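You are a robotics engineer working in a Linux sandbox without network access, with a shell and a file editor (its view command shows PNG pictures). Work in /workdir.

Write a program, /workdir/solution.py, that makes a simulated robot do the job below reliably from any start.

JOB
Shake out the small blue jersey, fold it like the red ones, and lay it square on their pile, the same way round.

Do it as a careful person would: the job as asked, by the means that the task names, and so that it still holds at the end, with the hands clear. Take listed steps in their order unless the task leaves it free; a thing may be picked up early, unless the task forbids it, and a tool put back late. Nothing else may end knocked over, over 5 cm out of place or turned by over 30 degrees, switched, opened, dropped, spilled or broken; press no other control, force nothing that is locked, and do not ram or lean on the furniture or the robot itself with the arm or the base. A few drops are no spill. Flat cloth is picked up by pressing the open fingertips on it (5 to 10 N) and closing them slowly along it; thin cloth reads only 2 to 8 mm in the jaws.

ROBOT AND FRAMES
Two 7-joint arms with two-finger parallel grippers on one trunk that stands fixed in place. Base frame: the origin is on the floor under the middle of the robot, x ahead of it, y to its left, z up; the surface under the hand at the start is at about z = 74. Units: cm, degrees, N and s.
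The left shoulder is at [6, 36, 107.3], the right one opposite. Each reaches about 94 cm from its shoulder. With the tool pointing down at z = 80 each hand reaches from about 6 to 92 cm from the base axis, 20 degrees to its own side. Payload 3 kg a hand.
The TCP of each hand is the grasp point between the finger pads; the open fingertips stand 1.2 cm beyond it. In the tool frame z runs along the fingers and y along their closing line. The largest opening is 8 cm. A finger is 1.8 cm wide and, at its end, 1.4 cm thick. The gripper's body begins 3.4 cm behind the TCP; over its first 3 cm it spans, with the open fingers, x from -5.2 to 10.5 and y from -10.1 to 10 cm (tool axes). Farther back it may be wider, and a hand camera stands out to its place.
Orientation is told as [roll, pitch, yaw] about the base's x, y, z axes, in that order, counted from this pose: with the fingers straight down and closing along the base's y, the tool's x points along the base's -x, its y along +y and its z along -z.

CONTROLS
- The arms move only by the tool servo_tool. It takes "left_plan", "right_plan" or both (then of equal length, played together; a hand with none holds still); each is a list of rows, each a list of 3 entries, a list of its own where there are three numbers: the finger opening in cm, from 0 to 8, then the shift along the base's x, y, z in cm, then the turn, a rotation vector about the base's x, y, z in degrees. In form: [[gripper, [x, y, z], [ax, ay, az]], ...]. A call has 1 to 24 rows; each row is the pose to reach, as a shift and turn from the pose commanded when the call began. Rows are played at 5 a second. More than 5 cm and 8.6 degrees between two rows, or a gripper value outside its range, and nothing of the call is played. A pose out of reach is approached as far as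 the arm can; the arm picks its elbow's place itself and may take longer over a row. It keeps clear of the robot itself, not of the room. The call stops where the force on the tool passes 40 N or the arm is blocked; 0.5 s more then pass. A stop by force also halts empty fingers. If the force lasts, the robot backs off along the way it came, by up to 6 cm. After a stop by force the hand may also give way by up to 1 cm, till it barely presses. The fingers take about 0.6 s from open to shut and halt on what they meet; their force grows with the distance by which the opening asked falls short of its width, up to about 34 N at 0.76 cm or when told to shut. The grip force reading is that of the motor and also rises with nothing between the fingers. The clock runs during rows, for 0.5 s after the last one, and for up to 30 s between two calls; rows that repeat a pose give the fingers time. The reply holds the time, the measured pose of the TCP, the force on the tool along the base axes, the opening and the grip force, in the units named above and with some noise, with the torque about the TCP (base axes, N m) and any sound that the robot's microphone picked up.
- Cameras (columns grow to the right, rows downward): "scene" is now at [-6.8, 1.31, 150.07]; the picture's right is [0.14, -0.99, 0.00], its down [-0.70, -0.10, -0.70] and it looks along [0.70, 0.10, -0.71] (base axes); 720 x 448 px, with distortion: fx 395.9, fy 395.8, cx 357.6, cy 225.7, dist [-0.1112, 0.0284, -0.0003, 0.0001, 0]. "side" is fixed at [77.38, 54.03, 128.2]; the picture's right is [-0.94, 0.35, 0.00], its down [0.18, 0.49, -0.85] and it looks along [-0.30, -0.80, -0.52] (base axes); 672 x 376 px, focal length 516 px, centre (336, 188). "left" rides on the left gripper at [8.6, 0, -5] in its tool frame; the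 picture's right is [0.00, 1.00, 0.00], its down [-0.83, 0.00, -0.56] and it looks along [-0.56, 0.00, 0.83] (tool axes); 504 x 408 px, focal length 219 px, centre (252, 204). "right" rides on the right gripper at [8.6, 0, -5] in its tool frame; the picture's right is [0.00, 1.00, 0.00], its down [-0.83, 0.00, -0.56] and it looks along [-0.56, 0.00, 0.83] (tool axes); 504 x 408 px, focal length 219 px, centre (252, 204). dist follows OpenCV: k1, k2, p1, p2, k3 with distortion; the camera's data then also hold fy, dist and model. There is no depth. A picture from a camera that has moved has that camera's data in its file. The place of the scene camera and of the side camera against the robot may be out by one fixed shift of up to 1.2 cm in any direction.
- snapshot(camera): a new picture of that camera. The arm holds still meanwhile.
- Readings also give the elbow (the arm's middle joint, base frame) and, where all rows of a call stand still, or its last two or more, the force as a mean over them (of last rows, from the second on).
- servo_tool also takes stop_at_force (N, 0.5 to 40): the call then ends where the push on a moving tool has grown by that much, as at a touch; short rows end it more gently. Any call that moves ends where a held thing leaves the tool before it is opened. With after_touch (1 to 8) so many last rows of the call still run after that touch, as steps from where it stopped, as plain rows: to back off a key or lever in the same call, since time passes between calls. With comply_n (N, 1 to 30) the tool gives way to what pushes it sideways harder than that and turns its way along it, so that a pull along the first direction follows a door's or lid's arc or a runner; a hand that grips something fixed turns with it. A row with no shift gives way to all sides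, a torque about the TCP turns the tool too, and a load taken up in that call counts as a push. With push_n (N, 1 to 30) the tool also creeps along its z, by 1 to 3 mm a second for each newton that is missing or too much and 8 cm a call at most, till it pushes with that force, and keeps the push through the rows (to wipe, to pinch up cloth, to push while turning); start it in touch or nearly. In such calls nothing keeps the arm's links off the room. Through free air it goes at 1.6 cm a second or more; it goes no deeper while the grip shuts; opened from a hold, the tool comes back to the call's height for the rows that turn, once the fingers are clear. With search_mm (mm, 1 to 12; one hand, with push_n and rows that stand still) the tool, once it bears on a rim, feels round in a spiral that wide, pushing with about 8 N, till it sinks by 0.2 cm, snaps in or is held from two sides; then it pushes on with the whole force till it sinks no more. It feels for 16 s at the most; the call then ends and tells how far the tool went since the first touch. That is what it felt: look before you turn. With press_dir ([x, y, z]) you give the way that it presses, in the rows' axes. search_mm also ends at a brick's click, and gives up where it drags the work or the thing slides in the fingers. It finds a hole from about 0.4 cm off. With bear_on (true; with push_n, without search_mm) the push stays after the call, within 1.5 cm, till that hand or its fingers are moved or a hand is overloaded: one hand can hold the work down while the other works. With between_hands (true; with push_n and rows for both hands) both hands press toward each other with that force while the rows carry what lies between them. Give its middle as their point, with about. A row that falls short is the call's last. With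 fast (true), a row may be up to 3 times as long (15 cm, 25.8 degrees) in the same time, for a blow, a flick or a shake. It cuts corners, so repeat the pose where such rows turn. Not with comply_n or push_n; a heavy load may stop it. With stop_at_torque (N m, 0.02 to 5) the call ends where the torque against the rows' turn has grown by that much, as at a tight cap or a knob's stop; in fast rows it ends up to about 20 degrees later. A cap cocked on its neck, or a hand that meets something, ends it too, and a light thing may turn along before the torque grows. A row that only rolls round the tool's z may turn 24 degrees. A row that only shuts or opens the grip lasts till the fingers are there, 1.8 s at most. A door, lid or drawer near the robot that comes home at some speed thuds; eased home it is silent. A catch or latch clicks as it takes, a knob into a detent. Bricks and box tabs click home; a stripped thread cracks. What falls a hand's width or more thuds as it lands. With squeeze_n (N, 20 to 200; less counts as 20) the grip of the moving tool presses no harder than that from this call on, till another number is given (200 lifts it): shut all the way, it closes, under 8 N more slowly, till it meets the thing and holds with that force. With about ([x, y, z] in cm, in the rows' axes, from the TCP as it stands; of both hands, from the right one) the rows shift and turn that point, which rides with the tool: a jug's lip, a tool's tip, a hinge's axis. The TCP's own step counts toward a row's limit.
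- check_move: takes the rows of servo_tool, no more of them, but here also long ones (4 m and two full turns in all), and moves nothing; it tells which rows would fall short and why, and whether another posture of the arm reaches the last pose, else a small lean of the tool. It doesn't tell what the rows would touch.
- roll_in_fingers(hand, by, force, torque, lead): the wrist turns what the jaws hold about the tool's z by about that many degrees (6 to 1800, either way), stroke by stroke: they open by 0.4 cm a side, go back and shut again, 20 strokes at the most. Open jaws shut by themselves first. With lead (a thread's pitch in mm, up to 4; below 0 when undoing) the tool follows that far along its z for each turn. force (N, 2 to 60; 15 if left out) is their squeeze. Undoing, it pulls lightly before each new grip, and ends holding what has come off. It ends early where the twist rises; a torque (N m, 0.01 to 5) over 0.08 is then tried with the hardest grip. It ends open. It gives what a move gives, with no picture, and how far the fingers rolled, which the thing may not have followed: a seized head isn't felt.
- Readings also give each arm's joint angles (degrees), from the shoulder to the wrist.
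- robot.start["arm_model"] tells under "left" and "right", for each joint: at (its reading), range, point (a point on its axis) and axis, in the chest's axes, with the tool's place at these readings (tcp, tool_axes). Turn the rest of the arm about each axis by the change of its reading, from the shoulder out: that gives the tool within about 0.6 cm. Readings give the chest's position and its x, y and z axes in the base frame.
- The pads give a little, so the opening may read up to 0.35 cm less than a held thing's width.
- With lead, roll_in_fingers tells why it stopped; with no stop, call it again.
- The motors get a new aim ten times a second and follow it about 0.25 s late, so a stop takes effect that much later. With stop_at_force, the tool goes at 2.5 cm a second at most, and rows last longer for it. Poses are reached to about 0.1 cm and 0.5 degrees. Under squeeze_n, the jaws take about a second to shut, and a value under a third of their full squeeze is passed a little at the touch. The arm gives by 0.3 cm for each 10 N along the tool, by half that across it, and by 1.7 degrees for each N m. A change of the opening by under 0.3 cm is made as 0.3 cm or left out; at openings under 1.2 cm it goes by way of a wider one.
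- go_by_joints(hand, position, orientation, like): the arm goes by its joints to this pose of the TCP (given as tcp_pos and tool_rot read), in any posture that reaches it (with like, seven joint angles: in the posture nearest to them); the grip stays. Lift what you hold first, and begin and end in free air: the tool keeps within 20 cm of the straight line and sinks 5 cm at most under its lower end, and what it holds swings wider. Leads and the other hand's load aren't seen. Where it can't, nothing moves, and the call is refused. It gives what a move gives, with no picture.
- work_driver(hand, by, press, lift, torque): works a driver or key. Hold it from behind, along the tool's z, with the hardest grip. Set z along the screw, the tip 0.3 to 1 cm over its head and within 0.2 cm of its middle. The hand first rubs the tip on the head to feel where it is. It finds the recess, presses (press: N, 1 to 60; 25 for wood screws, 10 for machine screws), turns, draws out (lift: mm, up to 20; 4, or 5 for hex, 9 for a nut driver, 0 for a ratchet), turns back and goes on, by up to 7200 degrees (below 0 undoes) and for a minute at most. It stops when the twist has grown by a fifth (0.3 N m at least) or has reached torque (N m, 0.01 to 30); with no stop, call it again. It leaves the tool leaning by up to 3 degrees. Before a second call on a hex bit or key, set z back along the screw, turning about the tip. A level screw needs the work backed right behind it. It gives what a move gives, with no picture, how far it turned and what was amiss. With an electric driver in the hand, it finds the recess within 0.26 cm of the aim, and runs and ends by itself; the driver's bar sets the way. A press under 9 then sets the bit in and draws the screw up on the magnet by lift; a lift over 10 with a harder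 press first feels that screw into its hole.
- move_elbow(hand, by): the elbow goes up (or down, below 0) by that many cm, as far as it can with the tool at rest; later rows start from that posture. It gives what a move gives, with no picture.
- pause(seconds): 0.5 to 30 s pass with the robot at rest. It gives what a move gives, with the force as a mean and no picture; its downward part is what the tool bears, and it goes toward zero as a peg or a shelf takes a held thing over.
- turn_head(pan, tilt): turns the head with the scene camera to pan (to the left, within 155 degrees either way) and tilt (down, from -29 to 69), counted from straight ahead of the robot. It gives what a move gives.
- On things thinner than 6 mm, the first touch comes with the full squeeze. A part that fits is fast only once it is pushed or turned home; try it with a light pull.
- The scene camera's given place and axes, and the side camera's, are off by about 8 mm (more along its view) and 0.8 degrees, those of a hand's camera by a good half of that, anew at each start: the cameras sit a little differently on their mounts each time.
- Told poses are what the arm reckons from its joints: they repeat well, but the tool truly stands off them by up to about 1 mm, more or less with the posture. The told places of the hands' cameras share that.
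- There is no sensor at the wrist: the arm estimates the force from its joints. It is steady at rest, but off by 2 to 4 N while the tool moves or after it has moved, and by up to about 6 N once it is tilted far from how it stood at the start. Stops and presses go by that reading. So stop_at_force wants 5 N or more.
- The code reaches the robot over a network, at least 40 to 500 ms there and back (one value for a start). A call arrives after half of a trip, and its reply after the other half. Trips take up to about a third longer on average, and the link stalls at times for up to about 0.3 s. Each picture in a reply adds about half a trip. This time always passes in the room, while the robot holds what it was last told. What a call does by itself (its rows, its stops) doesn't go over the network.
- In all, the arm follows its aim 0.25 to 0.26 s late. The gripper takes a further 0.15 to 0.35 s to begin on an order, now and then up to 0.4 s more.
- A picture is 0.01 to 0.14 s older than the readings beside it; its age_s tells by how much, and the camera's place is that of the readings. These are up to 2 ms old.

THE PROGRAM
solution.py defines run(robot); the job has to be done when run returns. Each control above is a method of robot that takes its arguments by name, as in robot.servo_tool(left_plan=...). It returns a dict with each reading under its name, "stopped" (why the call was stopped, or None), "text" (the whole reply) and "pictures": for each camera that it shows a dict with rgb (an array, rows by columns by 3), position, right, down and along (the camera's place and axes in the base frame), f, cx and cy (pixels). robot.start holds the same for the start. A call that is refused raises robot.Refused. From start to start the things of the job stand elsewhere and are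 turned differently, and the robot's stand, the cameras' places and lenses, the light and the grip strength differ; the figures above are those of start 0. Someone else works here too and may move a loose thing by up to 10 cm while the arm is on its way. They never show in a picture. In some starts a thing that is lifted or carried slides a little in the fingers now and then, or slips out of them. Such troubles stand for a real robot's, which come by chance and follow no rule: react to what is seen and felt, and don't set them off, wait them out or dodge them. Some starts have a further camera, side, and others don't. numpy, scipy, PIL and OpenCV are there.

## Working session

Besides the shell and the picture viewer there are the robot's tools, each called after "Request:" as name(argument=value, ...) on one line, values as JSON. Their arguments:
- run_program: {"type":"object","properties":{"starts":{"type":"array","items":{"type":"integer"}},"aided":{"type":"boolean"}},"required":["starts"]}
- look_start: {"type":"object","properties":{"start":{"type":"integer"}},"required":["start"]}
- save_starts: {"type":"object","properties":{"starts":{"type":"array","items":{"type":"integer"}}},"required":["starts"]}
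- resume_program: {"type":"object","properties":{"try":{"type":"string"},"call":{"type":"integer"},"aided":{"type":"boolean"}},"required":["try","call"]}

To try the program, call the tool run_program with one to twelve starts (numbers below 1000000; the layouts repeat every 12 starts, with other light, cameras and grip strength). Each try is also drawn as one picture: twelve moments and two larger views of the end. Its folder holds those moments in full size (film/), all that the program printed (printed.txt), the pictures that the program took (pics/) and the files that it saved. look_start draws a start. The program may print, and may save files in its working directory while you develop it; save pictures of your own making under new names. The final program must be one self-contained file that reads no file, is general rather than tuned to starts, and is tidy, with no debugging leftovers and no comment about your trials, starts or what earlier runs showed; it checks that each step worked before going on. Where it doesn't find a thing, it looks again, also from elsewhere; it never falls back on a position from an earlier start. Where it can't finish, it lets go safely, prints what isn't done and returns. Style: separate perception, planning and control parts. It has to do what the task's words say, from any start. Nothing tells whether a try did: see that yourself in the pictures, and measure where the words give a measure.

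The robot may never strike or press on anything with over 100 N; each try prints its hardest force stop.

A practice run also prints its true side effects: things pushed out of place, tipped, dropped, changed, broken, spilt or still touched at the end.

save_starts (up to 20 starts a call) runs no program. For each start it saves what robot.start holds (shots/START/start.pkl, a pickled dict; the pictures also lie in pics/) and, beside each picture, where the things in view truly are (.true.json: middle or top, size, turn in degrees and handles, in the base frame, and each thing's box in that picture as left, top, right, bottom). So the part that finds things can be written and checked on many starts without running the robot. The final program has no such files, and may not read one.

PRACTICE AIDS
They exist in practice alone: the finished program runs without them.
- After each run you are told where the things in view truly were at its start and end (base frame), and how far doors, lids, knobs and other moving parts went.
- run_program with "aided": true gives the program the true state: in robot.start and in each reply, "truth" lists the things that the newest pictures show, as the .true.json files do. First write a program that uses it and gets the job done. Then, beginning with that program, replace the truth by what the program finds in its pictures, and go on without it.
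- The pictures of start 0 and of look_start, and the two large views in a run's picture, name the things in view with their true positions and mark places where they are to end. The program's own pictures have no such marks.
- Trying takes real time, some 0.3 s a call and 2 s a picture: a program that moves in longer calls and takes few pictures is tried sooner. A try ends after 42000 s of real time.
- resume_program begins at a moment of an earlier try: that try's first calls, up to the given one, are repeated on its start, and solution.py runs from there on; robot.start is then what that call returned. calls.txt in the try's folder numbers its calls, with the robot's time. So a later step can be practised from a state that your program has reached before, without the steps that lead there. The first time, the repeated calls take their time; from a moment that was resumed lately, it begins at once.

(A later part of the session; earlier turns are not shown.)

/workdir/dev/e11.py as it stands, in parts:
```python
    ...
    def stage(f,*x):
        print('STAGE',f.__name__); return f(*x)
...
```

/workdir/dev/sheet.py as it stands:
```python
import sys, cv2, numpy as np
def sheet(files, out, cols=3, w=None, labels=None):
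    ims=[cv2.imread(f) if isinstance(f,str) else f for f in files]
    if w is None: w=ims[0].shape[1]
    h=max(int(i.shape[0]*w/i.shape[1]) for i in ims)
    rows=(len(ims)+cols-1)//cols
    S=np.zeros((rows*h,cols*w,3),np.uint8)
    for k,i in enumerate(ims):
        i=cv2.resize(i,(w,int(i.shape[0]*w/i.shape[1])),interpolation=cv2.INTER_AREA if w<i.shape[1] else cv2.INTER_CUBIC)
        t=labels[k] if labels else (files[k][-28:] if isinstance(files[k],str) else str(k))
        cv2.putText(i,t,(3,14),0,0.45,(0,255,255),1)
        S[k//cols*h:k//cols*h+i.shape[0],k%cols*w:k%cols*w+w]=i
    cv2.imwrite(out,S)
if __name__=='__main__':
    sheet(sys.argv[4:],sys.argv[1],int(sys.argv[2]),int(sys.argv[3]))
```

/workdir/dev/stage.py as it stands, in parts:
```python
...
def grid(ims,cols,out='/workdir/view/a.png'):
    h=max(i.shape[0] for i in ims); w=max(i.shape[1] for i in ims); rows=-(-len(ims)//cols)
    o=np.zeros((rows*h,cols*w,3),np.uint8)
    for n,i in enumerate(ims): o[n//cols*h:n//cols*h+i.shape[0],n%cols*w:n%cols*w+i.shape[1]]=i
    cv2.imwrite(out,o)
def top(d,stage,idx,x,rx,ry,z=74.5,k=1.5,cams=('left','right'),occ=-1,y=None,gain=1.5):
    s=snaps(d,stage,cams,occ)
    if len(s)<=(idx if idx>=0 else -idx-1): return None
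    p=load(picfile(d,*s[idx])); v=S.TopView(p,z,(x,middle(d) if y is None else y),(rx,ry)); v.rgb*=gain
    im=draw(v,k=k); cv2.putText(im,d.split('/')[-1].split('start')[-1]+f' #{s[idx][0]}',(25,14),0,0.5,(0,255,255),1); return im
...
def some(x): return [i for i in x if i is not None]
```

```bash
cd /workdir; cat src/30_planning.py src/40_control.py
```

```text
# ============================================================================ planning

FINGER = 1.2                                   # the fingertips stand so far beyond the TCP
ON_CLOTH = TABLE_Z + FINGER + 0.3              # TCP height with the fingertips on flat cloth
MIDDLE_YAW = {"left": -50.0, "right": 50.0}    # each wrist turns about 150 degrees either way
UPRIGHT = (0.0, 0.0)
CUFF_SPAN = 33.0                               # each cuff from the middle, with the sleeves taut
RUN_UP = 11.0                                  # room between the pile and the folded jersey
P = dict(lay=0.6, pull_u=24.0, reach=10.0, slack=0.3, tuck=6.7, fold=8.3, over=0.7, collar=(4.8, 2.2, 3.2, 13), rise=8.0, narrow=1.4)


def to(xy=None, z=None, yaw=None, lean=None, grip=None):
    """A waypoint; what is left out stays as it was.  `lean` tips the fingers toward (x, y)."""
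    x, y = (None, None) if xy is None else xy
    lean_x, lean_y = (None, None) if lean is None else lean
    return np.array([x, y, z, yaw, lean_x, lean_y, grip], float)


def tool_rotation(yaw, lean):
    """The tool's turn from the pose with the fingers straight down."""
    return (Rotation.from_rotvec([lean[1], -lean[0], 0], degrees=True)
            * Rotation.from_euler("z", yaw, degrees=True))


def wrist_yaw(hand, yaw):
    """That yaw within the wrist's range, else the one that closes along the same line."""
    yaw = wrap(yaw, around=MIDDLE_YAW[hand])
    return yaw if abs(yaw - MIDDLE_YAW[hand]) < 150 else wrap(yaw, 180.0, MIDDLE_YAW[hand])


@dataclass
class Spot:
    """Where and how a hand pinches."""

    xy: np.ndarray
    yaw: float
    opening: float
    inward: np.ndarray                         # the way from the cloth's edge into the cloth
    lean: tuple = UPRIGHT
    drift: float = 0.0                         # how far the hand goes inward as the fingers close

    def deeper(self):
        return replace(self, xy=self.xy + 0.7 * self.inward, opening=self.opening + 0.7)

    def closing(self):
        """The waypoints that shut the fingers."""
        if not self.drift:
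            return [to(grip=0.0)]
        return [to(self.xy + share * self.drift * self.inward, grip=(1 - share) * self.opening)
                for share in (0.35, 0.7, 1.0, 1.0)]


def across_end(hand, end, depth):
    """A pinch that gathers an end of cloth from both its sides."""
    return Spot(end.at(depth), wrist_yaw(hand, heading(end.inward)), 3.5, end.inward)


def first_holds(sleeve, lobes, left_first):
    """The hands and pinches with which a jersey may be taken up, the best first."""
    holds = [(hand, across_end(hand, lobe, 1.3)) for lobe in lobes for hand in ("right", "left")]
    if sleeve is None:
        return holds
    return [(hand, across_end(hand, sleeve, 2.5)) for hand in HANDS[::1 if left_first else -1]] + holds


def beside(hand, ahead, lean=10.0):
    """The yaw and lean of a hand that closes along `ahead`, its wrist clear of the other's."""
    yaw = heading(ahead) - 90 * SIDE[hand]
    return yaw, lean * direction(yaw)


def park(hand, middle):
    y = middle + (36.0 if hand == "left" else -30.0)
    return to((52.0, y), 106.0, -90.0 * SIDE[hand], UPRIGHT)


def abreast(middle, half_span, points):
    """The same path of (x, z) for both hands, left and right of a middle line."""
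    return {hand: [to((x, middle + SIDE[hand] * half_span), z, lean=UPRIGHT) for x, z in points]
            for hand in HANDS}


def plan_trail(hand, z, y, height):
    """Lifts the jersey and draws it aside to y, so that its lowest end trails on the table."""
    return [to(z=max(z, TABLE_Z + 22)),
            to((52, y - 40 * SIDE[hand]), TABLE_Z + height + 10, -90 * SIDE[hand], UPRIGHT),
            to((52, y), TABLE_Z + height, lean=UPRIGHT)]


def plan_shake(middle, near):
    """Paths that stretch the jersey between its cuffs, shake it and draw it onto the table."""
    high, low = TABLE_Z + 46, TABLE_Z + 34
    stretch = {hand: [to((58, middle + SIDE[hand] * CUFF_SPAN), high, -90 * SIDE[hand], UPRIGHT)]
               for hand in HANDS}
    shake = [(58, low), (58, low), (58, high), (58, high)] * 3
    down = [(near + 34, low), (near + 32, low - 4), (near + 6, TABLE_Z + 6), (near, TABLE_Z + 3.5)]
    return stretch, abreast(middle, CUFF_SPAN, shake), abreast(middle, CUFF_SPAN, down)


def hem_spots(corners):
    """Pinches that close along the diagonals of the hem's corners."""
    left = unit(corners["left"] - corners["right"])
    down = direction(heading(left) - 90)
    return {hand: Spot(corners[hand] - 1.8 * down - 1.6 * SIDE[hand] * left,
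                       heading(down) - 45 * SIDE[hand], 3.0, -unit(down + SIDE[hand] * left))
            for hand in HANDS}


def plan_lay(held, middle, x):
    """Lifts the hem till the jersey hangs over x, and lays it out from the collar on."""
    half_span = np.linalg.norm(held["left"] - held["right"]) / 2
    course = [(x, TABLE_Z + 22), (x, TABLE_Z + 38), (x + 1, TABLE_Z + 34), (x + 31, TABLE_Z + 5),
              (x + 35, ON_CLOTH + max(1.3, P['lay'])), (x + 36, ON_CLOTH + P['lay'])]
    paths = abreast(middle, half_span, [(np.mean([held[hand][0] for hand in HANDS]), TABLE_Z + 4)] + course)
    for hand in HANDS:
        paths[hand][1][3] = -45 * SIDE[hand]
    return paths


def plan_tuck(hand, body, u, edge, fold):
    """The pinch, the carry and the way out that fold a side in from `edge` to `fold`, at that u."""
    side = SIDE[hand]
    start, end = edge - 1.5, 2 * fold + 2.2 - edge

    def at(v, height):
        return to(body.at(u, side * v), ON_CLOTH + height)

    return (Spot(body.at(u, side * start), heading(body.down) - side * 180, 3.0, -side * body.left),
            [at(start - 2, 3.0), at(end + 1, 2.5), at(end, 0.9)],
            [to(grip=2.5), at(end - 1.5, 1.5), to(z=ON_CLOTH + 8)])


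class SleevePlan:
    """The paths of a hand that folds the sleeve on its side; `reach` is its way past the middle."""

    SHOULDER = np.array([4.5, 3.5])            # (u, v) of the shoulder's tip once it is folded in
    FARTHEST = 17.0

    def __init__(self, hand, body):
        self.side, self.body = SIDE[hand], body
        self.PULL_U = P['pull_u']

    def at(self, u, v, height, yaw=None):
        yaw = None if yaw is None else heading(self.body.down) + self.side * yaw
        return to(self.body.at(u, self.side * v), ON_CLOTH + height, yaw, UPRIGHT)

    def spread(self):
        return [to(z=ON_CLOTH + 4), self.at(7, 29.5, 6.5, -85), self.at(20.5, 29.5, 7, -125)]

    def over(self, reach):
        return [self.at(20.5, 22, 14, -145), self.at(20.5, 10, 17, -165),
                self.at(self.PULL_U, -reach, 5, -205)]

    def tighten(self, reach):
        return [self.at(self.PULL_U, -reach, 4)]

    def down(self, reach):
        """Swings the cuff round the shoulder, so that the sleeve lies along the back."""
        sleeve = np.array([self.PULL_U, -reach]) - self.SHOULDER
        length = np.linalg.norm(sleeve) + P['slack']
        way = direction(-np.degrees(np.arcsin(7.8 / length)))
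        return [self.at(*(self.SHOULDER + length * unit(unit(sleeve) + way)), 4),
                self.at(*(self.SHOULDER + length * way), 1.6, -200)]


def collar_spots(body, tips):
    """Pinches just behind the two points of the neckline."""
    middle = np.mean([body.local(tip)[1] for tip in tips.values()])
    half, depth, opening, lean = P['collar']
    spots = {}
    for hand in HANDS:
        yaw, lean_ = beside(hand, body.down, lean)
        xy = body.at(body.local(tips[hand])[0] + depth, middle + half * SIDE[hand])
        spots[hand] = Spot(xy, yaw, opening, body.down, lean_)
    return spots


def plan_half_fold(body, spot, held, tip):
    """The arc that takes the collar's tip from where it is held onto the hem, and the way out."""
    start, v = body.local(held)
    end = body.length - (start - body.local(tip)[0]) - 0.7 + P['over']
    radius = (end - start) / 2
    arc = [to(body.at(start + radius * (1 - np.cos(angle)), v),
              ON_CLOTH + 1.8 * angle / np.pi + 0.85 * radius * np.sin(angle), lean=spot.lean)
           for angle in np.radians(np.arange(30, 181, 30))]
    return arc, [to(grip=2.5), to(body.at(end + 4, v), ON_CLOTH + 2.2), to(z=ON_CLOTH + 9)]


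def fold_spots(packet):
    """Pinches round a folded jersey's fold, the outer finger standing lower than the inner one."""
    ahead, spots = packet.axes[0], {}
    for hand in HANDS:
        yaw, lean = beside(hand, ahead)
        xy = packet.at(0.6 - packet.size[0] / 2, 6.3 * SIDE[hand])
        spots[hand] = Spot(xy, yaw, 4.5, ahead, lean + 12 * ahead, drift=1.5)
    return spots


def plan_draw(hand, held, packet, pile, pile_top):
    """Draws a folded jersey onto the pile, fold first, so high that only its open end rubs."""
    along, across = packet.local(held)
    end = pile.at(along + 0.6, across)
    way, top = unit(end - held), pile_top + FINGER
    yaw, lean = beside(hand, pile.axes[0])
    return [to(held + way, ON_CLOTH + 4), to(held + RUN_UP * way, top + P['rise'], lean=lean),
            to(end - 0.45 * (P['rise'] - 3) * way, top + P['rise'], yaw), to(end, top + 3.5)]


def rescue_spot(points, pile):
    """Where the left hand can pick up a jersey that lies on the pile or beside it."""
    away = np.linalg.norm(points - pile.centre, axis=1)
    if away.max() > 24:
        return across_end("left", find_end(points, away), 2.5)
    return Spot(points[away < away.min() + 6].mean(axis=0), -90.0, 5.0, pile.axes[0])


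def plan_push(hand, pile, way, shift, laden, reaches, twist=0.0):
    """Paths (through the air, down beside the pile, along, away) that push the pile by `shift`.

    Both open fingers bear on the side that faces away from `way`, and steer it through an S-bend
    where the shift is partly sideways.  With a garment on the pile the hand leans back, so that
    only its fingertips meet the lowest jersey.  Except on the pile's far side, the hand's camera
    is kept over the pile.
    """
    z = TABLE_Z + (1.9 if laden else 2.8)
    yaw = wrist_yaw(hand, heading(way) + twist + (0 if way[0] < -0.7 else 180))
    behind = np.abs(pile.axes @ way) @ pile.size / 2 + (1.1 if laden else 0.7)
    ahead = shift @ way
    aside = shift - ahead * way

    def at(share, gap=0.0, rise=0.0):
        course = unit(ahead * way + aside * np.pi / 2 * np.sin(np.pi * share))
        centre = pile.centre + share * ahead * way + aside * (1 - np.cos(np.pi * share)) / 2
        xy = centre - (behind + gap) * course
        tip = 25.0 if laden else 0.0
        while tip > 15 and not reaches(hand, [*xy, z + rise], tip * course):
            tip -= 1
        return to(xy, z + rise, yaw + wrap(heading(course) - heading(way)), tip * course, 8.0)

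    return ([at(0, -6.0, 17), at(0, -3.0, 13)],
            [at(0, 2.0, 9), at(0, 2.0)],
            [at(share) for share in np.linspace(0, 1, int(ahead / 1.6) + 2)],
            [at(1, 2.5, 0.5), at(1, 2.5, 13)])


# ============================================================================ control

class Arms:
    """Moves both hands through waypoints (x, y, z, yaw, lean x, lean y, opening)."""

    CAMERA = np.array([-8.6, 0.0, 5.0])        # hand camera from the TCP, at yaw 0
    NEAREST = 46.0                             # nearer to its shoulder, a looking arm folds up
    WRIST_BACK, WRIST_ASIDE, ARM_LENGTH = 20.7, 8.8, 70.6

    def __init__(self, robot):
        self.robot = robot
        self.reading = robot.start
        self.pan = np.inf
        self.grip = {hand: min(8.0, robot.start[hand + "_gripper_width"]) for hand in HANDS}
        self.shoulder = {hand: np.add(robot.start["chest position"],
                                      robot.start["arm_model"][hand]["point"][0]) for hand in HANDS}

    def place(self, hand):
        return np.array(self.reading[hand + "_tcp_pos"], float)

    def places(self):
        """Where each hand is over the table."""
        return {hand: self.place(hand)[:2] for hand in HANDS}

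    def rotation(self, hand):
        return Rotation.from_euler("xyz", self.reading[hand + "_tool_rot"], degrees=True)

    def pose(self, hand):
        fingers = self.rotation(hand).apply([0, 0, -1])
        lean = unit(fingers[:2]) * np.degrees(np.arccos(np.clip(-fingers[2], -1, 1)))
        ahead = (tool_rotation(0, lean).inv() * self.rotation(hand)).apply([1, 0, 0])
        yaw = wrap(heading(ahead), around=MIDDLE_YAW[hand])
        return np.array([*self.place(hand), yaw, *lean, self.grip[hand]])

    def reaches(self, hand, place, lean=(0.0, 0.0)):
        fingers = tool_rotation(0, lean).apply([0, 0, -1])
        arm = np.asarray(place) - self.WRIST_BACK * fingers - self.shoulder[hand]
        along = arm @ fingers
        aside = np.linalg.norm(arm - along * fingers) - self.WRIST_ASIDE
        return np.hypot(along, aside) <= self.ARM_LENGTH

    def lean_to_reach(self, hand, place, lean=(0.0, 0.0), way=None):
        """`lean`, with as little more along `way` (else outward) as the arm needs to get there."""
        way = unit((place - self.shoulder[hand])[:2]) if way is None else way
        most = min(45.0, 23.0 + 4.0 * max(0.0, place[2] - TABLE_Z - 2.0))
        for more in np.arange(0.0, most):
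            if self.reaches(hand, place, np.add(lean, more * way)):
                return np.add(lean, more * way)
        raise Setback(f"the {hand} hand cannot reach {np.round(place)}")

    def move(self, paths, step=4.5, turn=8.0, hold=0, **options):
        """Takes each hand of `paths` through its waypoints, the hands in step."""
        now = {hand: self.pose(hand) for hand in paths}
        rows = []
        for index in range(max(map(len, paths.values()))):
            goal, count = {}, 1
            for hand, path in paths.items():
                wish = path[min(index, len(path) - 1)]
                goal[hand] = np.where(np.isnan(wish), now[hand], wish)
                goal[hand][4:6] = self.lean_to_reach(hand, goal[hand][:3], goal[hand][4:6])
                change = goal[hand] - now[hand]
                count = max(count, int(np.ceil(np.linalg.norm(change[:3]) / step)),
                            int(np.ceil(np.linalg.norm(change[3:6]) / turn)))
            for share in np.arange(1, count + 1) / count:
                rows.append({hand: np.append((now[hand] + share * (goal[hand] - now[hand]))[:6],
                                             goal[hand][6]) for hand in paths})
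            now = goal
        return self.play(rows + rows[-1:] * hold, **options)

    def travel(self, paths):
        """A brisk move through free air."""
        self.move(paths, step=9.0, turn=20.0, hold=1, fast=True)

    def play(self, rows, **options):
        """Plays rows of poses; tells whether a touch that was asked for ended them."""
        for first in range(0, len(rows), 24):
            chunk = rows[first:first + 24]
            plans = {hand + "_plan": [self.row(hand, row[hand]) for row in chunk] for hand in chunk[0]}
            self.reading = self.robot.servo_tool(**plans, **options)
            for hand, pose in chunk[-1].items():
                self.grip[hand] = pose[6]
            if self.reading["stopped"]:
                if "stop_at_force" in options:
                    return True
                raise Setback(self.reading["stopped"])
            for hand, pose in chunk[-1].items():
                if np.linalg.norm(pose[:3] - self.place(hand)) > 2.0:
                    raise Setback(f"the {hand} hand fell short of {np.round(pose[:3])}")
        return False

    def row(self, hand, pose):
        turn = tool_rotation(pose[3], pose[4:6]) * self.rotation(hand).inv()
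        return [float(pose[6]), (pose[:3] - self.place(hand)).tolist(),
                turn.as_rotvec(degrees=True).tolist()]

    def touch_down(self, hand):
        """Lowers the hand until its fingertips bear on something; gives that thing's height."""
        if not self.move({hand: [to(z=TABLE_Z + 0.4)]}, step=0.5, stop_at_force=5):
            raise Setback(f"the {hand} hand felt nothing under it")
        return self.place(hand)[2] - FINGER

    def level_lean(self, hand, spot):
        """The lean that reaches a spot on the table with both fingertips equally low."""
        way = direction(spot.yaw)
        way = way * np.sign(way @ (spot.xy - self.shoulder[hand][:2]))
        return self.lean_to_reach(hand, np.array([*spot.xy, TABLE_Z + FINGER]), spot.lean, way)

    def can_pinch(self, hand, spot):
        with suppress(Setback):
            self.level_lean(hand, spot)
            return True
        return False

    def pinch(self, spots, top=TABLE_Z + 1.0):
        """Presses the open fingertips on the cloth at each hand's spot and closes them along it."""
        self.travel({hand: [to(spot.xy, top + 9, spot.yaw, self.level_lean(hand, spot), spot.opening)]
                     for hand, spot in spots.items()})
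        for _ in range(3):
            self.move({hand: [to(spot.xy, top + FINGER + 0.5, lean=self.level_lean(hand, spot))]
                       for hand, spot in spots.items()})
            for hand in spots:
                self.touch_down(hand)
            self.move({hand: [to(z=self.place(hand)[2] - 0.2)] + spot.closing() for hand, spot in spots.items()})
            spots = {hand: spot.deeper() for hand, spot in spots.items() if not self.holds(hand, 0.15)}
            if not spots:
                return
            self.move({hand: [to(z=self.place(hand)[2] + 0.5), to(grip=spot.opening), to(z=top + FINGER + 2)]
                       for hand, spot in spots.items()})
        raise Setback("the fingers close on nothing")

    def holds(self, hand, least=0.1):
        return self.grip[hand] == 0 and self.reading[hand + "_gripper_width"] > least

    def carry(self, paths, **options):
        """A move with cloth in the hands, which must still be there afterwards."""
        self.move(paths, **options)
        for hand in paths:
            if self.grip[hand] == 0 and not self.holds(hand):
                raise Setback(f"the {hand} hand holds no cloth")

    def release(self, hands, opening=3.0, rise=7.0):
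        self.move({hand: [to(grip=opening), to(z=self.place(hand)[2] + rise)] for hand in hands})

    def set_down(self, z):
        """Lowers both hands until what they hold bears on something at about z, and lets go."""
        self.move({hand: [to(z=z + FINGER)] for hand in HANDS}, step=0.35, stop_at_force=5)
        self.move({hand: [to(z=self.place(hand)[2] + 0.7), to(grip=4.0), to(z=self.place(hand)[2] + 8)]
                   for hand in HANDS})

    def let_go(self):
        """Lowers whatever the hands hold, opens them and raises them clear of the table."""
        lowest = TABLE_Z + 14
        high = [hand for hand in HANDS if self.holds(hand) and self.place(hand)[2] > lowest]
        if high:
            self.move({hand: [to(z=lowest)] for hand in high}, step=0.5, stop_at_force=10)
        self.move({hand: [to(grip=4.0), to(z=max(self.place(hand)[2], TABLE_Z + 22))] for hand in HANDS})

    def snapshot(self, camera):
        return self.robot.snapshot(camera=camera)["pictures"][camera]

    def glance(self, pan):
        """A picture from the head's camera, turned so far to the left."""
        if abs(self.pan - pan) > 1:
            self.reading, self.pan = self.robot.turn_head(pan=pan, tilt=45), pan
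        return self.snapshot("scene")

    def over(self, hand, xy, z):
        """The waypoint that brings the hand's camera to that place, looking about straight down."""
        yaw, lean = -180.0 * SIDE[hand], (20.0, 0.0)
        place = np.array([*xy, z]) - tool_rotation(yaw, lean).apply(self.CAMERA)
        aside = place[1] - self.shoulder[hand][1]
        place[0] = max(place[0], self.shoulder[hand][0] + np.sqrt(max(0.0, self.NEAREST ** 2 - aside ** 2)))
        return to(place[:2], place[2], yaw, lean, grip=8.0)
```

```bash
cd /workdir; cat src/50_job.py
```

```text
# ============================================================================ the job

class Job:
    """The steps of the job, each with its own look and check."""

    ATTEMPTS = 8
    REFOLD_UNTIL = 600.0                       # s; later on, a fold with a flaw is kept and told
    RETRY_UNTIL = 800.0                        # s; later on, no new attempt is begun

    def __init__(self, robot):
        self.robot = robot
        self.arms = Arms(robot)
        self.middle = 0.0                      # the y at which the jersey is worked on
        self.near = None                       # the nearest x at which it is laid down
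        self.pile = self.pile_top = self.home = self.collar_side = None
        self.pile_is_away = False
        self.body = self.scene_shift = None
        self.flaws = []

    def do(self):
        """Does the job, beginning anew after a setback; gives what is left amiss."""
        self.survey()
        face_up = False
        for attempts_left in reversed(range(self.ATTEMPTS)):
            self.flaws = []
            try:
                self.take_cuffs(face_up)
                self.shake_out()
                self.stack(self.fold(self.lay_flat()))
                break
            except (Setback, self.robot.Refused) as trouble:
                print(f"Setback: {trouble}.")
                face_up = isinstance(trouble, FaceUp)
                self.clear_up()
                if not attempts_left or self.arms.reading["time"] > self.RETRY_UNTIL:
                    raise
        self.return_pile(laden=True)
        self.park()
        if self.collar_side @ self.home.axes[0] < 0.7:
            self.flaws.append("the jersey does not lie the same way round as the red ones")
        return self.flaws

    def judge(self, flaw):
        """A flaw is a reason to fold anew, while there is time for that."""
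        if flaw:
            require(self.arms.reading["time"] > self.REFOLD_UNTIL, flaw)
            self.flaws.append(flaw)

    def clear_up(self):
        """Frees the hands, and puts the pile back in its place without the jersey."""
        self.arms.let_go()
        self.park()
        if self.pile_is_away:
            self.put_aside()
            self.see_pile()
            self.return_pile(laden=False)
            self.park()

    # ---- looking

    def park(self):
        self.arms.travel({hand: [park(hand, self.middle)] for hand in HANDS})

    def make_way(self, hand, y=-np.inf):
        """Parks the other hand; the left one farther out if the right one is to work at y."""
        middle = max(self.middle, y - 9) if hand == "right" else self.middle
        self.arms.travel({OTHER[hand]: [park(OTHER[hand], middle)]})

    def look(self, xy, height, z=TABLE_Z + 0.4, hand=None):
        """A top view from a hand's camera, so high above a place on the table."""
        hand = hand or ("left" if xy[1] > self.middle + 15 else "right")
        paths = {hand: [self.arms.over(hand, xy, TABLE_Z + height)]}
        if self.arms.grip[OTHER[hand]] > 0:
            paths[OTHER[hand]] = [park(OTHER[hand], self.middle)]
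        self.arms.travel(paths)
        return TopView(self.arms.snapshot(hand), z, xy)

    def search(self, colour, name):
        """Roughly where the thing of that colour lies, by the head's camera."""
        self.park()
        for pan in (0, -25, 25):
            if pan:
                self.arms.travel({hand: [to(z=self.arms.place(hand)[2] + 6)] for hand in HANDS})
            picture = self.arms.glance(pan)
            view = TopView(picture, TABLE_Z + 2, (68, 0), (38, 75))
            mask = view.garment(colour, 80)
            if mask is not None:
                return view.xy[mask].mean(axis=0)
        raise Setback(f"the {name} is not to be seen")

    def see(self, colour, name, xy, height, z):
        """The top view and mask of a garment about that place; if it is not there, it is sought."""
        for looks_left in (2, 1, 0):
            xy = self.search(colour, name) if xy is None else xy
            view = self.look(xy, height, z)
            mask = view.garment(colour)
            if mask is None:
                xy = None
            elif np.all(view.seen[ndimage.binary_dilation(mask)]) or not looks_left:
                return view, mask
            else:
                xy, height = view.xy[mask].mean(axis=0), min(height + 12, 48)
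        raise Setback(f"the {name} is not to be seen")

    def see_jersey(self, xy, height, z=TABLE_Z + 0.4):
        return self.see(is_blue, "blue jersey", xy, height, z)

    def see_pile(self):
        view, mask = self.see(is_red, "pile", self.pile.centre, 34, self.pile_top - 1.4)
        self.pile = Box.around(view.xy[mask])
        return view, mask

    def survey(self):
        """Measures the pile and the table, and chooses the place to work at."""
        view, mask = self.see(is_red, "pile", None, 34, TABLE_Z + 4)
        self.pile = Box.around(view.xy[mask])
        aslant = self.look(self.pile.centre + (8, 11), 34)
        self.pile_top = find_height([view.picture, aslant.picture], self.pile.centre)
        self.collar_side = find_collar_side(*self.see_pile())
        self.home = self.pile
        self.middle = max(0.0, self.pile.centre[1] + 43.5)
        edge = find_table_edge(self.look((52, self.middle), 45, TABLE_Z), self.middle)
        self.near = max(38.0, edge + 5)

    # ---- shaking out

    def take_an_end(self, face_up):
        """Pinches a sleeve or whatever end shows; gives the hand that holds it.

        A jersey that lies on its back is turned over by taking its left cuff with the right hand.
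        """
        view, mask = self.see_jersey(None, 26)
        sleeve = find_slender_end(view, mask, SIDE["left"] if face_up else 0)
        left_first = sleeve is not None and sleeve.tip[1] > self.middle and not face_up
        for hand, spot in first_holds(sleeve, find_lobes(view, mask), left_first):
            if self.arms.can_pinch(hand, spot):
                self.make_way(hand, spot.xy[1])
                self.arms.pinch({hand: spot}, TABLE_Z + 2.5)
                return hand
        raise Setback("the jersey lies out of reach")

    def trail(self, hand):
        """Hangs the jersey from that hand, ever lower, until its lowest end trails on the table.

        Gives that end, and whether it is as far from the hand as only one cuff is from the other.
        """
        side, other = SIDE[hand], OTHER[hand]
        y = self.middle + (40 if hand == "left" else -28)
        heights = (54, 40, 27)
        for height in heights:
            self.arms.carry({hand: plan_trail(hand, self.arms.place(hand)[2], y, height)})
            view = self.look((54, y - side * 28), 34, hand=other)
            mask = view.garment(is_blue, 15)
            if mask is not None:
                end = find_end(view.xy[mask], -side * view.xy[mask][:, 1])
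                if side * (y - end.tip[1]) > 12:
                    return end, height == heights[0]
            self.arms.travel({other: [park(other, self.middle + (8 if other == "left" else 0))]})
        raise Setback("no end of the jersey trails on the table")

    def take_cuffs(self, face_up):
        """Takes the lowest end with the free hand, in turn, until both hands hold a cuff."""
        hand = self.take_an_end(face_up)
        for _ in range(4):
            end, cuff_to_cuff = self.trail(hand)
            self.arms.pinch({OTHER[hand]: across_end(OTHER[hand], end, 2.5)})
            if cuff_to_cuff:
                return
            self.arms.move({hand: [to(z=TABLE_Z + 18), to(grip=4.0)]})
            self.make_way(OTHER[hand])
            hand = OTHER[hand]
        raise Setback("the cuffs were not found")

    def shake_out(self):
        stretch, shake, down = plan_shake(self.middle, self.near)
        self.arms.carry(stretch)
        self.arms.carry(shake, step=13, fast=True)
        self.arms.carry(down)
        self.arms.release(HANDS, 4.0)

    def lay_flat(self):
        """Lays the jersey out by its hem corners, on its front; gives its points."""
        view, mask = self.see_jersey((self.near + 16, self.middle), 44)
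        corners = find_hem_corners(view.xy[mask])
        hem = corners["left"] - corners["right"]
        require(19 < np.linalg.norm(hem) < 30 and abs(heading(hem) - 90) < 25,
                "the hem does not lie straight")
        self.arms.pinch(hem_spots(corners))
        self.arms.carry(plan_lay(self.arms.places(), self.middle, self.near + 5))
        self.arms.release(HANDS, 3.0)
        return self.see_flat()

    def see_flat(self):
        view, mask = self.see_jersey((self.near + 25, self.middle), 45)
        if shows_front(view, mask):
            raise FaceUp("the jersey lies on its back")
        points = view.xy[mask]
        body = self.body = Body.find(points)
        edges = [body.edge(points, side, 19, 29) for side in (1, -1)]
        require(body.length > 1.8 * self.pile.size[0] and 12 < min(edges) and max(edges) < 16,
                "the jersey does not lie flat")
        self.scene_shift = np.zeros(2)
        self.scene_shift = points.mean(axis=0) - self.watch(TABLE_Z + 0.4).mean(axis=0)
        return points

    def watch(self, z):
        """The jersey's points as the head's camera sees them, while a hand is at work on it."""
        view = TopView(self.arms.snapshot("scene"), z, self.body.at(16, 0))
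        mask = view.garment(is_blue)
        require(mask is not None, "the blue jersey is not to be seen")
        return view.xy[mask] + self.scene_shift

    # ---- folding

    def fold(self, points):
        """Folds the flat jersey to the size of those on the pile; gives the packet's outline."""
        width = self.pile.size[1] - P['narrow']
        u = self.body.length - P['tuck']
        for hand in ("right", "left"):
            self.tuck(hand, u, self.body.edge(points, SIDE[hand], u - 1, u + 2), P['fold'])
        view, mask = self.see_jersey(self.body.at(16, 0), 45)
        cuffs = {hand: self.body.find_cuff(view.xy[mask], SIDE[hand]) for hand in HANDS}
        edge = self.fold_sleeve("left", cuffs["left"], width / 2)
        self.fold_sleeve("right", cuffs["right"], width - np.clip(edge, width / 2 - 1, width / 2 + 1))
        self.fold_in_half(self.trim_sides(width))
        view, mask = self.see_packet(self.body.at(0.75 * self.body.length, 0))
        self.judge(find_fold_flaw(view, mask, self.pile, shortest=-3.0))
        return Box.around(view.xy[mask])

    def see_strip(self):
        view, mask = self.see_jersey(self.body.at(20, 0), 36, TABLE_Z + 0.8)
        self.body = self.body.remeasured(view.xy[mask])
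        require(self.body.length > 1.7 * self.pile.size[0], "the jersey has bunched up")
        return view.xy[mask]

    def see_packet(self, xy):
        return self.see_jersey(xy, 34, TABLE_Z + 1.6)

    def tuck(self, hand, u, edge, fold):
        spot, inward, away = plan_tuck(hand, self.body, u, edge, fold)
        self.make_way(hand)
        self.arms.pinch({hand: spot}, TABLE_Z + 1.5)
        self.arms.carry({hand: inward}, step=2.5)
        self.arms.move({hand: away})

    def fold_sleeve(self, hand, cuff, target):
        """Draws a sleeve across the back till the body's edge is `target` from the middle line."""
        plan, reach = SleevePlan(hand, self.body), P['reach']
        self.make_way(hand)
        self.arms.pinch({hand: across_end(hand, cuff, 2.5)}, TABLE_Z + 1.5)
        self.arms.carry({hand: plan.spread()})
        self.arms.carry({hand: plan.over(reach)}, step=3.5, turn=8.4)
        for pulls_left in (3, 2, 1, 0):
            edge = self.body.edge(self.watch(TABLE_Z + 1.0), SIDE[hand], 5, 16)
            if edge < target + 0.3 or reach == plan.FARTHEST or not pulls_left:
                break
            reach = min(plan.FARTHEST, reach + 1.6 * (edge - target))
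            self.arms.carry({hand: plan.tighten(reach)}, step=2)
        self.arms.carry({hand: plan.down(reach)}, step=3)
        self.arms.release([hand], 4.0)
        return edge

    def trim_sides(self, width):
        """Tucks in what still bulges beside the lower half; gives the strip's points."""
        points = self.see_strip()
        for hand in ("right", "left") * 2:
            straight = width / 2 + SIDE[hand] * self.body.middle(points, 5, 15)
            u, edge = self.body.widest(points, SIDE[hand], self.body.length / 2 + 1)
            require(edge < straight + 6, "a sleeve lies beside the body")
            if edge > straight + 1.8:
                self.tuck(hand, u, edge, straight + 0.2)
                points = self.see_strip()
        return points

    def fold_in_half(self, points):
        """Carries the collar over onto the hem, which turns the front up."""
        tips = self.body.collar_tips(points)
        spots = collar_spots(self.body, tips)
        self.arms.pinch(spots, TABLE_Z + 2.0)
        plans = {hand: plan_half_fold(self.body, spots[hand], held, tips[hand])
                 for hand, held in self.arms.places().items()}
        self.arms.carry({hand: plans[hand][0] for hand in HANDS}, step=3.0)
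        self.arms.move({hand: plans[hand][1] for hand in HANDS}, step=2.5)

    # ---- stacking

    def stack(self, packet):
        """Draws the folded jersey onto the pile, which is fetched for that."""
        self.fetch_pile(packet)
        view, mask = self.see_packet(packet.centre)
        packet = Box.around(view.xy[mask])
        along, across = packet.local(self.pile.centre)
        require(6 < -along - self.pile.size[0] < 18 and abs(across) < 6, "the jersey has been moved")
        self.arms.pinch(fold_spots(packet), TABLE_Z + 4.0)
        self.arms.carry({hand: plan_draw(hand, held, packet, self.pile, self.pile_top)
                         for hand, held in self.arms.places().items()}, step=2.5)
        self.arms.set_down(self.pile_top)
        view, mask = self.see_stack()
        self.flaws = []
        self.judge(find_stack_flaw(view, mask, self.pile, self.pile_top - 1.4)
                   or find_fold_flaw(view, mask, self.pile, shortest=-1.5))

    def see_stack(self):
        return self.see_jersey(self.pile.centre, 38, self.pile_top + 2.0)

    def push_pile(self, way, shift, laden=False, twist=0.0):
        """Pushes the pile once, unless the hand meets something on its way down beside it."""
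        near, down, push, away = plan_push("right", self.pile, way, shift, laden,
                                           self.arms.reaches, twist)
        self.arms.travel({"right": near, "left": [park("left", self.middle + 8)]})
        if self.arms.move({"right": down}, step=0.5, stop_at_force=10):
            self.arms.move({"right": near[:1]})
            return
        self.pile_is_away = True
        self.arms.move({"right": push}, step=3.0)
        self.arms.move({"right": away})
        self.pile = replace(self.pile, centre=self.pile.centre + shift)

    def push_level(self, axis, goal, twist=0.0):
        """Pushes the bare pile along that axis until it is seen to be level with `goal`."""
        for pushes_left in (3, 2, 1, 0):
            shift = ((goal - self.pile.centre) @ axis) * axis
            if np.linalg.norm(shift) < 3.0:
                return
            require(pushes_left, "the pile does not go where it is pushed")
            self.push_pile(unit(shift), shift, twist=twist)
            self.see_pile()

    def fetch_pile(self, packet):
        """Brings the pile round the folded jersey to just before it, where both hands reach."""
        self.see_pile()
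        if np.linalg.norm(self.pile.centre - self.home.centre) > 3.5:
            self.home = self.pile              # someone else has moved it
        apart = (packet.size + self.pile.size) / 2
        dock = packet.at(-apart[0] - RUN_UP, 0)
        self.push_level(self.home.axes[1], packet.at(0, -apart[1] - 4))
        twist = packet.yaw - self.pile.yaw     # allows for the turn that this push gave the pile
        self.push_level(self.home.axes[0], dock)
        self.push_level(self.home.axes[1], dock, twist)

    def return_pile(self, laden):
        """Pushes the pile until it is seen to be back in its place."""
        for pushes_left in (3, 2, 1, 0):
            shift = self.home.centre - self.pile.centre
            if np.linalg.norm(shift) < 3.0:
                self.pile_is_away = False
                return
            require(pushes_left, "the pile does not go back to its place")
            ways = np.vstack([self.home.axes, -self.home.axes])
            way = ways[np.argmax(ways @ shift)]
            self.push_pile(way, shift if shift @ way > 15 else (shift @ way) * way, laden=True)
            if laden:
                view, mask = self.see_stack()
                self.pile = replace(Box.around(view.xy[mask]), size=self.pile.size)
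            else:
                self.see_pile()

    def put_aside(self):
        """Lifts the jersey off the pile, or out of its way, and puts it down to the left."""
        view, mask = self.see_jersey(None, 40, TABLE_Z + 3)
        self.make_way("left")
        self.arms.pinch({"left": rescue_spot(view.xy[mask], self.pile)}, self.pile_top + 4.5)
        self.arms.carry({"left": [to(z=TABLE_Z + 52), to((62, self.middle + 26), yaw=-90),
                                  to(z=TABLE_Z + 10, lean=UPRIGHT)]})
        self.arms.release(["left"], 4.0, 15.0)


def run(robot):
    job = Job(robot)
    try:
        flaws = job.do()
    except (Setback, robot.Refused) as trouble:
        print(f"Not done: the jersey is not folded on the pile in its place, as {trouble}.")
        with suppress(Setback, robot.Refused):
            job.arms.let_go()
        return
    print("Not quite done: " + "; ".join(flaws) + "." if flaws else "Done.")
```

```bash
cd /workdir; cat dev/h.py dev/w.py dev/e13.py dev/mk2.sh dev/lg.sh dev/stage.py
```

```text
# ---- development harness
import builtins, time, pickle
LOG=open('log.txt','a',buffering=1)
T0=time.time()
def print(*a): builtins.print(*a,file=LOG)
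np.set_printoptions(precision=1,suppress=True,linewidth=200)
class Spy:
    def __init__(s,r): s.r=r; s.start=r.start; s.Refused=r.Refused; s.n=0; s.truth=r.start.get('truth'); s.t=0; s.joints=False
    def __getattr__(s,name):
        f=getattr(s.r,name)
        def call(**k):
            s.n+=1; l=f(**k)
            if 'truth' in l and l.get('pictures'): s.truth=l['truth']
            if 'time' in l: s.t=l['time']
            if name=='servo_tool':
                hs=[h for h in HANDS if h+'_plan' in k]
                print(f"  #{s.n} t={s.t:.1f} r={time.time()-T0:.0f} n={len(k[hs[0]+'_plan'])}",*[f"{h[0].upper()} {np.array(l[h+'_tcp_pos'])} {np.round(l[h+'_tool_rot'])} F{np.array(l[h+'_contact_force'])} w{l[h+'_gripper_width']} g{l[h+'_gripper_force']}"+(f" J{np.round(l[h+'_joint angles'])} E{np.round(l[h+'_elbow'])}" if s.joints else '') for h in hs],(l['stopped'] or '')[:150])
            elif name=='snapshot':
                print(f"  #{s.n} snap {k['camera']}")
                for th in l.get('truth') or []:
                    if 'jersey' in th['name']: print('      ',th['name'][-11:],{a:b for a,b in th.items() if a not in ('name','box','size')})
            else: print(f"  #{s.n} {name} {k}")
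            return l
        return call

# ---- logging wrappers
def _short(x):
    if isinstance(x,np.ndarray) and x.size>6: return f'<{x.shape}>'
    if isinstance(x,(tuple,list)): return [_short(i) for i in x]
    if isinstance(x,TopView): return '<view>'
    if isinstance(x,(float,np.floating)): return round(float(x),1)
    return x
def _wrap(name,stage=True):
    f=getattr(Job,name)
    def g(s,*a,**k):
        if stage: print('STAGE',name,*[_short(i) for i in a],k or '')
        r=f(s,*a,**k)
        if r is not None: print('  ->',name,_short(r))
        if name=='survey': print('survey',s.pile,s.collar_side,s.pile_top,'-',s.middle,s.near)
        if name in('see_flat','see_strip'):
            print('  body',s.body,'\n  L',np.array([s.body.edge(r,1,u,u+1) for u in range(3,35,2)]),'\n  R',np.array([s.body.edge(r,-1,u,u+1) for u in range(3,35,2)]))
        if name in('see_packet','see_stack'):
            v,m=r; b=Box.around(v.xy[m]); print(' ',name,b,'fill',round(v.area(m)/b.size.prod(),2),'jut',round(b.jut(v.xy[m]),1),'over',s.pile.overhang(v.xy[m]) if name=='see_stack' else '')
        if name=='see_pile': print('  pile',s.pile)
        return r
    setattr(Job,name,g)
for _n in 'survey take_cuffs shake_out lay_flat see_flat tuck fold_sleeve trim_sides fold_in_half fetch_pile see_stack return_pile put_aside clear_up see_packet'.split(): _wrap(_n)
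for _n in 'take_an_end trail see_strip see_pile'.split(): _wrap(_n,False)
_edge=Body.edge
def _logged_edge(s,points,side,first,last):
    e=_edge(s,points,side,first,last)
    if (first,last)==(5,16): print('  edge',side,round(e,1))
    return e
Body.edge=_logged_edge
STARTS={24:[59.1,17.52],25:[62.01,25.61],26:[48.53,17.09],27:[49.74,21.03],28:[61.43,18.75],29:[51.17,8.7],30:[54.73,26.71],31:[63.76,28.03],32:[57.41,9.47],33:[61.44,28.67],34:[54.88,22.56],35:[67.79,13.58]}
A_=dict(pull_u=21.0,slack=1.0); B_=dict(pull_u=24.0,slack=0.3); C_=dict(pull_u=27.0,slack=0.0)
V={24:dict(B_,lay=0.6,fault='stack'),25:dict(B_,lay=1.8,rise=10.0),26:dict(B_,lay=3.0),27:dict(B_,lay=1.8,fault='face'),
   28:dict(A_,lay=0.6),29:dict(A_,lay=1.8,rise=10.0),30:dict(A_,lay=3.0),31:dict(A_,lay=3.0,rise=10.0),
   32:dict(C_,lay=0.6,rise=10.0),33:dict(C_,lay=1.8),34:dict(C_,lay=3.0),35:dict(B_,lay=0.6,fault='fold')}
class Enough(BaseException): pass
_run=run
def run(robot):
    import traceback
    k=min(STARTS,key=lambda i:np.linalg.norm(np.subtract(STARTS[i],robot.start['left_tcp_pos'][:2]))); robot=Spy(robot); robot.joints=True
    P.update(fault=None); P.update(V[k]); print(k,P)
    cam='side' if 'side' in robot.start['pictures'] else 'scene'
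    keep={n:getattr(Job,n) for n in('judge','see_flat','take_an_end','RETRY_UNTIL')}; carry=Arms.carry; st=dict(snap=False,fault=P['fault'],end=False,stack=False)
    def c2(s,paths,**o):
        try: carry(s,paths,**o)
        finally:
            if st['snap']: s.snapshot(cam)
    def judge(s,flaw):
        print('JUDGE',flaw)
        if st['fault']==('stack' if s.pile_is_away else 'fold'):
            st.update(fault=None,end=True,snap=True); raise Setback('injected')
    def see_flat(s):
        st['snap']=False; r=keep['see_flat'](s); st['snap']=True
        if st['end']: raise Enough()
        return r
    def take_an_end(s,face_up):
        st['snap']=False
        if st['fault']!='face': return keep['take_an_end'](s,face_up)
        st['fault']=None
        view,mask=s.see_jersey(None,26); s.make_way('left'); s.arms.pinch({'left':across_end('left',find_lobes(view,mask)[0],1.3)},TABLE_Z+2.5); return 'left'
    Arms.carry=c2; Job.judge=judge; Job.see_flat=see_flat; Job.take_an_end=take_an_end; Job.RETRY_UNTIL=400 if P['fault'] in('stack','fold') else 210
    try: _run(robot)
    except Enough: print('enough')
    except Exception: print(traceback.format_exc())
    finally:
        Arms.carry=carry
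        for n,f in keep.items(): setattr(Job,n,f)
#!/bin/bash
# builds solution.py from src/ plus the harness and an experiment
cd /workdir; cat src/[0-9]*.py dev/h.py "$@" > solution.py; python3 -m py_compile solution.py
#!/bin/bash
# lg.sh RUN starts... : short log
r=$1; shift
for k in "$@"; do echo "=== $k"; grep -v '^  #\|^       \|^  -> \|^STAGE see_\|^  pile\|^  body' /workdir/keep/$r/$k/log.txt | sed 's/np.float64//g; s/array//g; s/End(tip=//; s/Box(centre=//; s/\([0-9]\.[0-9]\)[0-9]\{3,\}/\1/g' | cut -c1-170 | grep -v 'STAGE survey\|STAGE shake\|STAGE lay\|^survey\|STAGE fetch\|STAGE fold_in\|STAGE return'; done
# usage: stage.py RUN STAGE IDX CAMS x y rx ry [z] [starts]  -> view/a.png: IDX-th snapshot (of CAMS) within the last STAGE of each start
exec(open('/workdir/dev/u.py').read())
import re
def snaps(d,stage,cams,occ=-1):
    blocks=[];cur=None
    for l in open(d+'/log.txt'):
        if l.startswith('STAGE'):
            cur=[] if l.split()[1]==stage else None
            if cur is not None: blocks.append(cur)
        m=re.match(r'  #(\d+) snap (\w+)',l)
        if m and cur is not None and m[2] in cams: cur.append((int(m[1]),m[2]))
    return blocks[occ] if blocks else []
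def picfile(d,n,cam):
    k=0
    for l in open(d+'/log.txt'):
        m=re.match(r'  #(\d+) snap (\w+)',l)
        if m:
            k+=1
            if int(m[1])==n: break
    fs=[f for f in sorted(glob.glob(d+'/[0-9]*.png')+glob.glob(d+'/pics/[0-9]*.png')) if '/000_' not in f]
    assert fs[k-1].endswith(cam+'.png'),(d,n,fs[k-1]); return fs[k-1]
def middle(d):
    for l in open(d+'/log.txt'):
        if l.startswith('survey'): return float(l.split()[-2])
    return 0
def grid(ims,cols,out='/workdir/view/a.png'):
    h=max(i.shape[0] for i in ims); w=max(i.shape[1] for i in ims); rows=-(-len(ims)//cols)
    o=np.zeros((rows*h,cols*w,3),np.uint8)
    for n,i in enumerate(ims): o[n//cols*h:n//cols*h+i.shape[0],n%cols*w:n%cols*w+i.shape[1]]=i
    cv2.imwrite(out,o)
def top(d,stage,idx,x,rx,ry,z=74.5,k=1.5,cams=('left','right'),occ=-1,y=None,gain=1.5):
    s=snaps(d,stage,cams,occ)
    if len(s)<=(idx if idx>=0 else -idx-1): return None
    p=load(picfile(d,*s[idx])); v=S.TopView(p,z,(x,middle(d) if y is None else y),(rx,ry)); v.rgb*=gain
    im=draw(v,k=k); cv2.putText(im,d.split('/')[-1].split('start')[-1]+f' #{s[idx][0]}',(25,14),0,0.5,(0,255,255),1); return im
def raw(d,stage,idx,cams=('side','scene'),crop=None,k=1,occ=-1):
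    s=snaps(d,stage,cams,occ)
    if len(s)<=(idx if idx>=0 else -idx-1): return None
    im=cv2.imread(picfile(d,*s[idx]))
    if crop: im=im[crop[0]:crop[1],crop[2]:crop[3]]
    im=cv2.resize(np.clip(im*1.3,0,255).astype(np.uint8),None,fx=k,fy=k,interpolation=cv2.INTER_CUBIC); cv2.putText(im,d.split('/')[-1].split('start')[-1]+f' #{s[idx][0]}',(5,14),0,0.5,(0,255,255),1); return im
def some(x): return [i for i in x if i is not None]
```

```bash
cd /workdir; cat dev/u.py; cat > /tmp/a.py <<'E'
exec(open('/workdir/dev/stage.py').read())
ks=[25,26,27,28,29,30,31,33]
ims=[]
for k in ks:
    d=f'/workdir/keep/019/{k}'
    ims.append(top(d,'trim_sides',0,62,22,16,z=74.8,k=1.4))
for k in ks:
    d=f'/workdir/keep/019/{k}'
    ims.append(top(d,'see_packet',0,68,22,16,z=75.6,k=1.4,occ=0))
grid(some(ims),8)
E
python3 /tmp/a.py
```

```text
import sys,os,glob,json,importlib.util,types
import numpy as np, cv2
sys.path.insert(0,'/workdir/dev')
from vis import load
from sheet import sheet
S=types.ModuleType('S'); sys.modules['S']=S
exec(compile(''.join(open(f).read() for f in sorted(glob.glob('/workdir/src/[0-9]*.py'))),'S','exec'),S.__dict__)
np.set_printoptions(precision=1,suppress=True,linewidth=200)
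def draw(v,mask=None,pts=(),lines=(),k=2,grid=5):
    im=np.clip(v.rgb*1.35,0,255).astype(np.uint8)[::-1,::-1,::-1]; im=cv2.resize(im,None,fx=k,fy=k,interpolation=cv2.INTER_CUBIC)
    x1,y1=v.xy[-1,-1]
    px=lambda p:(int(round(((y1-p[1])/v.CELL+.5)*k)),int(round(((x1-p[0])/v.CELL+.5)*k)))
    if mask is not None:
        m=cv2.resize(mask[::-1,::-1].astype(np.uint8),None,fx=k,fy=k,interpolation=cv2.INTER_NEAREST)
        cv2.drawContours(im,cv2.findContours(m,cv2.RETR_LIST,cv2.CHAIN_APPROX_NONE)[0],-1,(0,255,0),1)
    x0,y0=v.xy[0,0]
    if grid:
        for gx in range(int(np.ceil(x0/grid))*grid,int(x1)+1,grid):
            for gy in range(int(np.ceil(y0/grid))*grid,int(y1)+1,grid): cv2.circle(im,px((gx,gy)),1,(255,255,255),-1)
            if gx%10==0: cv2.putText(im,str(gx),(0,px((gx,0))[1]+4),0,0.4,(255,255,255),1)
        for gy in range(int(np.ceil(y0/10))*10,int(y1)+1,10): cv2.putText(im,str(gy),(px((0,gy))[0]-8,im.shape[0]-3),0,0.4,(255,255,255),1)
    for i,p in enumerate(pts): cv2.circle(im,px(p),4,[(0,0,255),(0,255,255),(255,0,255),(255,255,0)][i%4],1+(i==0))
    for a,b in lines: cv2.line(im,px(a),px(b),(0,255,255),1)
    return im
def boxlines(b):
    c=[b.at(sx*b.size[0]/2,sy*b.size[1]/2) for sx,sy in((1,1),(1,-1),(-1,-1),(-1,1))]; return [(c[i],c[(i+1)%4]) for i in range(4)]
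```

View /workdir/view/a.png

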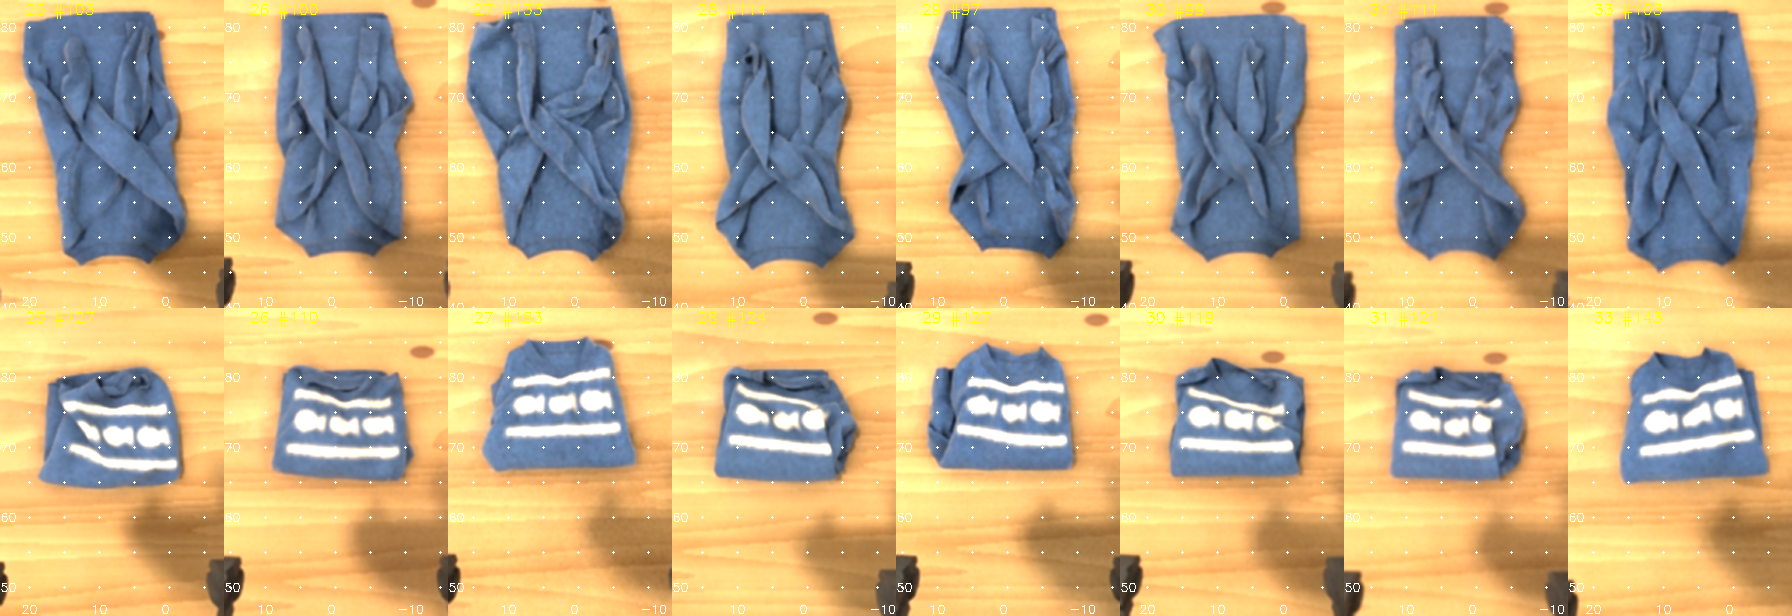

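```bash
cd /workdir; cat > /tmp/a.py <<'E'
exec(open('/workdir/dev/stage.py').read())
ks=[24,25,26,27,28,29,30,31,33]
C={0:(67.5,-40.6),3:(67.5,-40.6),7:(67.5,-40.6),10:(67.5,-40.6),1:(62.5,-35.6),9:(62.5,-35.6),2:(67.5,-50.6),8:(67.5,-50.6),4:(72.5,-40.6),6:(67.5,-35.6),5:(72.5,-50.6),11:(72.5,-50.6)}
ims=[]
d='/workdir/keep/019/26'; c=C[2]
ims.append(top(d,'survey',-1,c[0],14,14,z=78.5,k=2.5,y=c[1],gain=1.1))
for k in ks:
    d=f'/workdir/keep/019/{k}'; c=C[k%12]
    ims.append(top(d,'see_stack',0,c[0],14,14,z=81,k=2.5,y=c[1],gain=1.1) if k!=24 else None)
grid(some(ims),5)
E
python3 /tmp/a.py; ls keep/019/26 | head -30; ls runs | tail -15
```

```text
calls.txt
film
film.png
log.txt
pics
printed.txt
solution.py
015_start0
016_start0
017_start0
019_start24
019_start25
019_start26
019_start27
019_start28
019_start29
019_start30
019_start31
019_start32
019_start33
019_start34
019_start35
```

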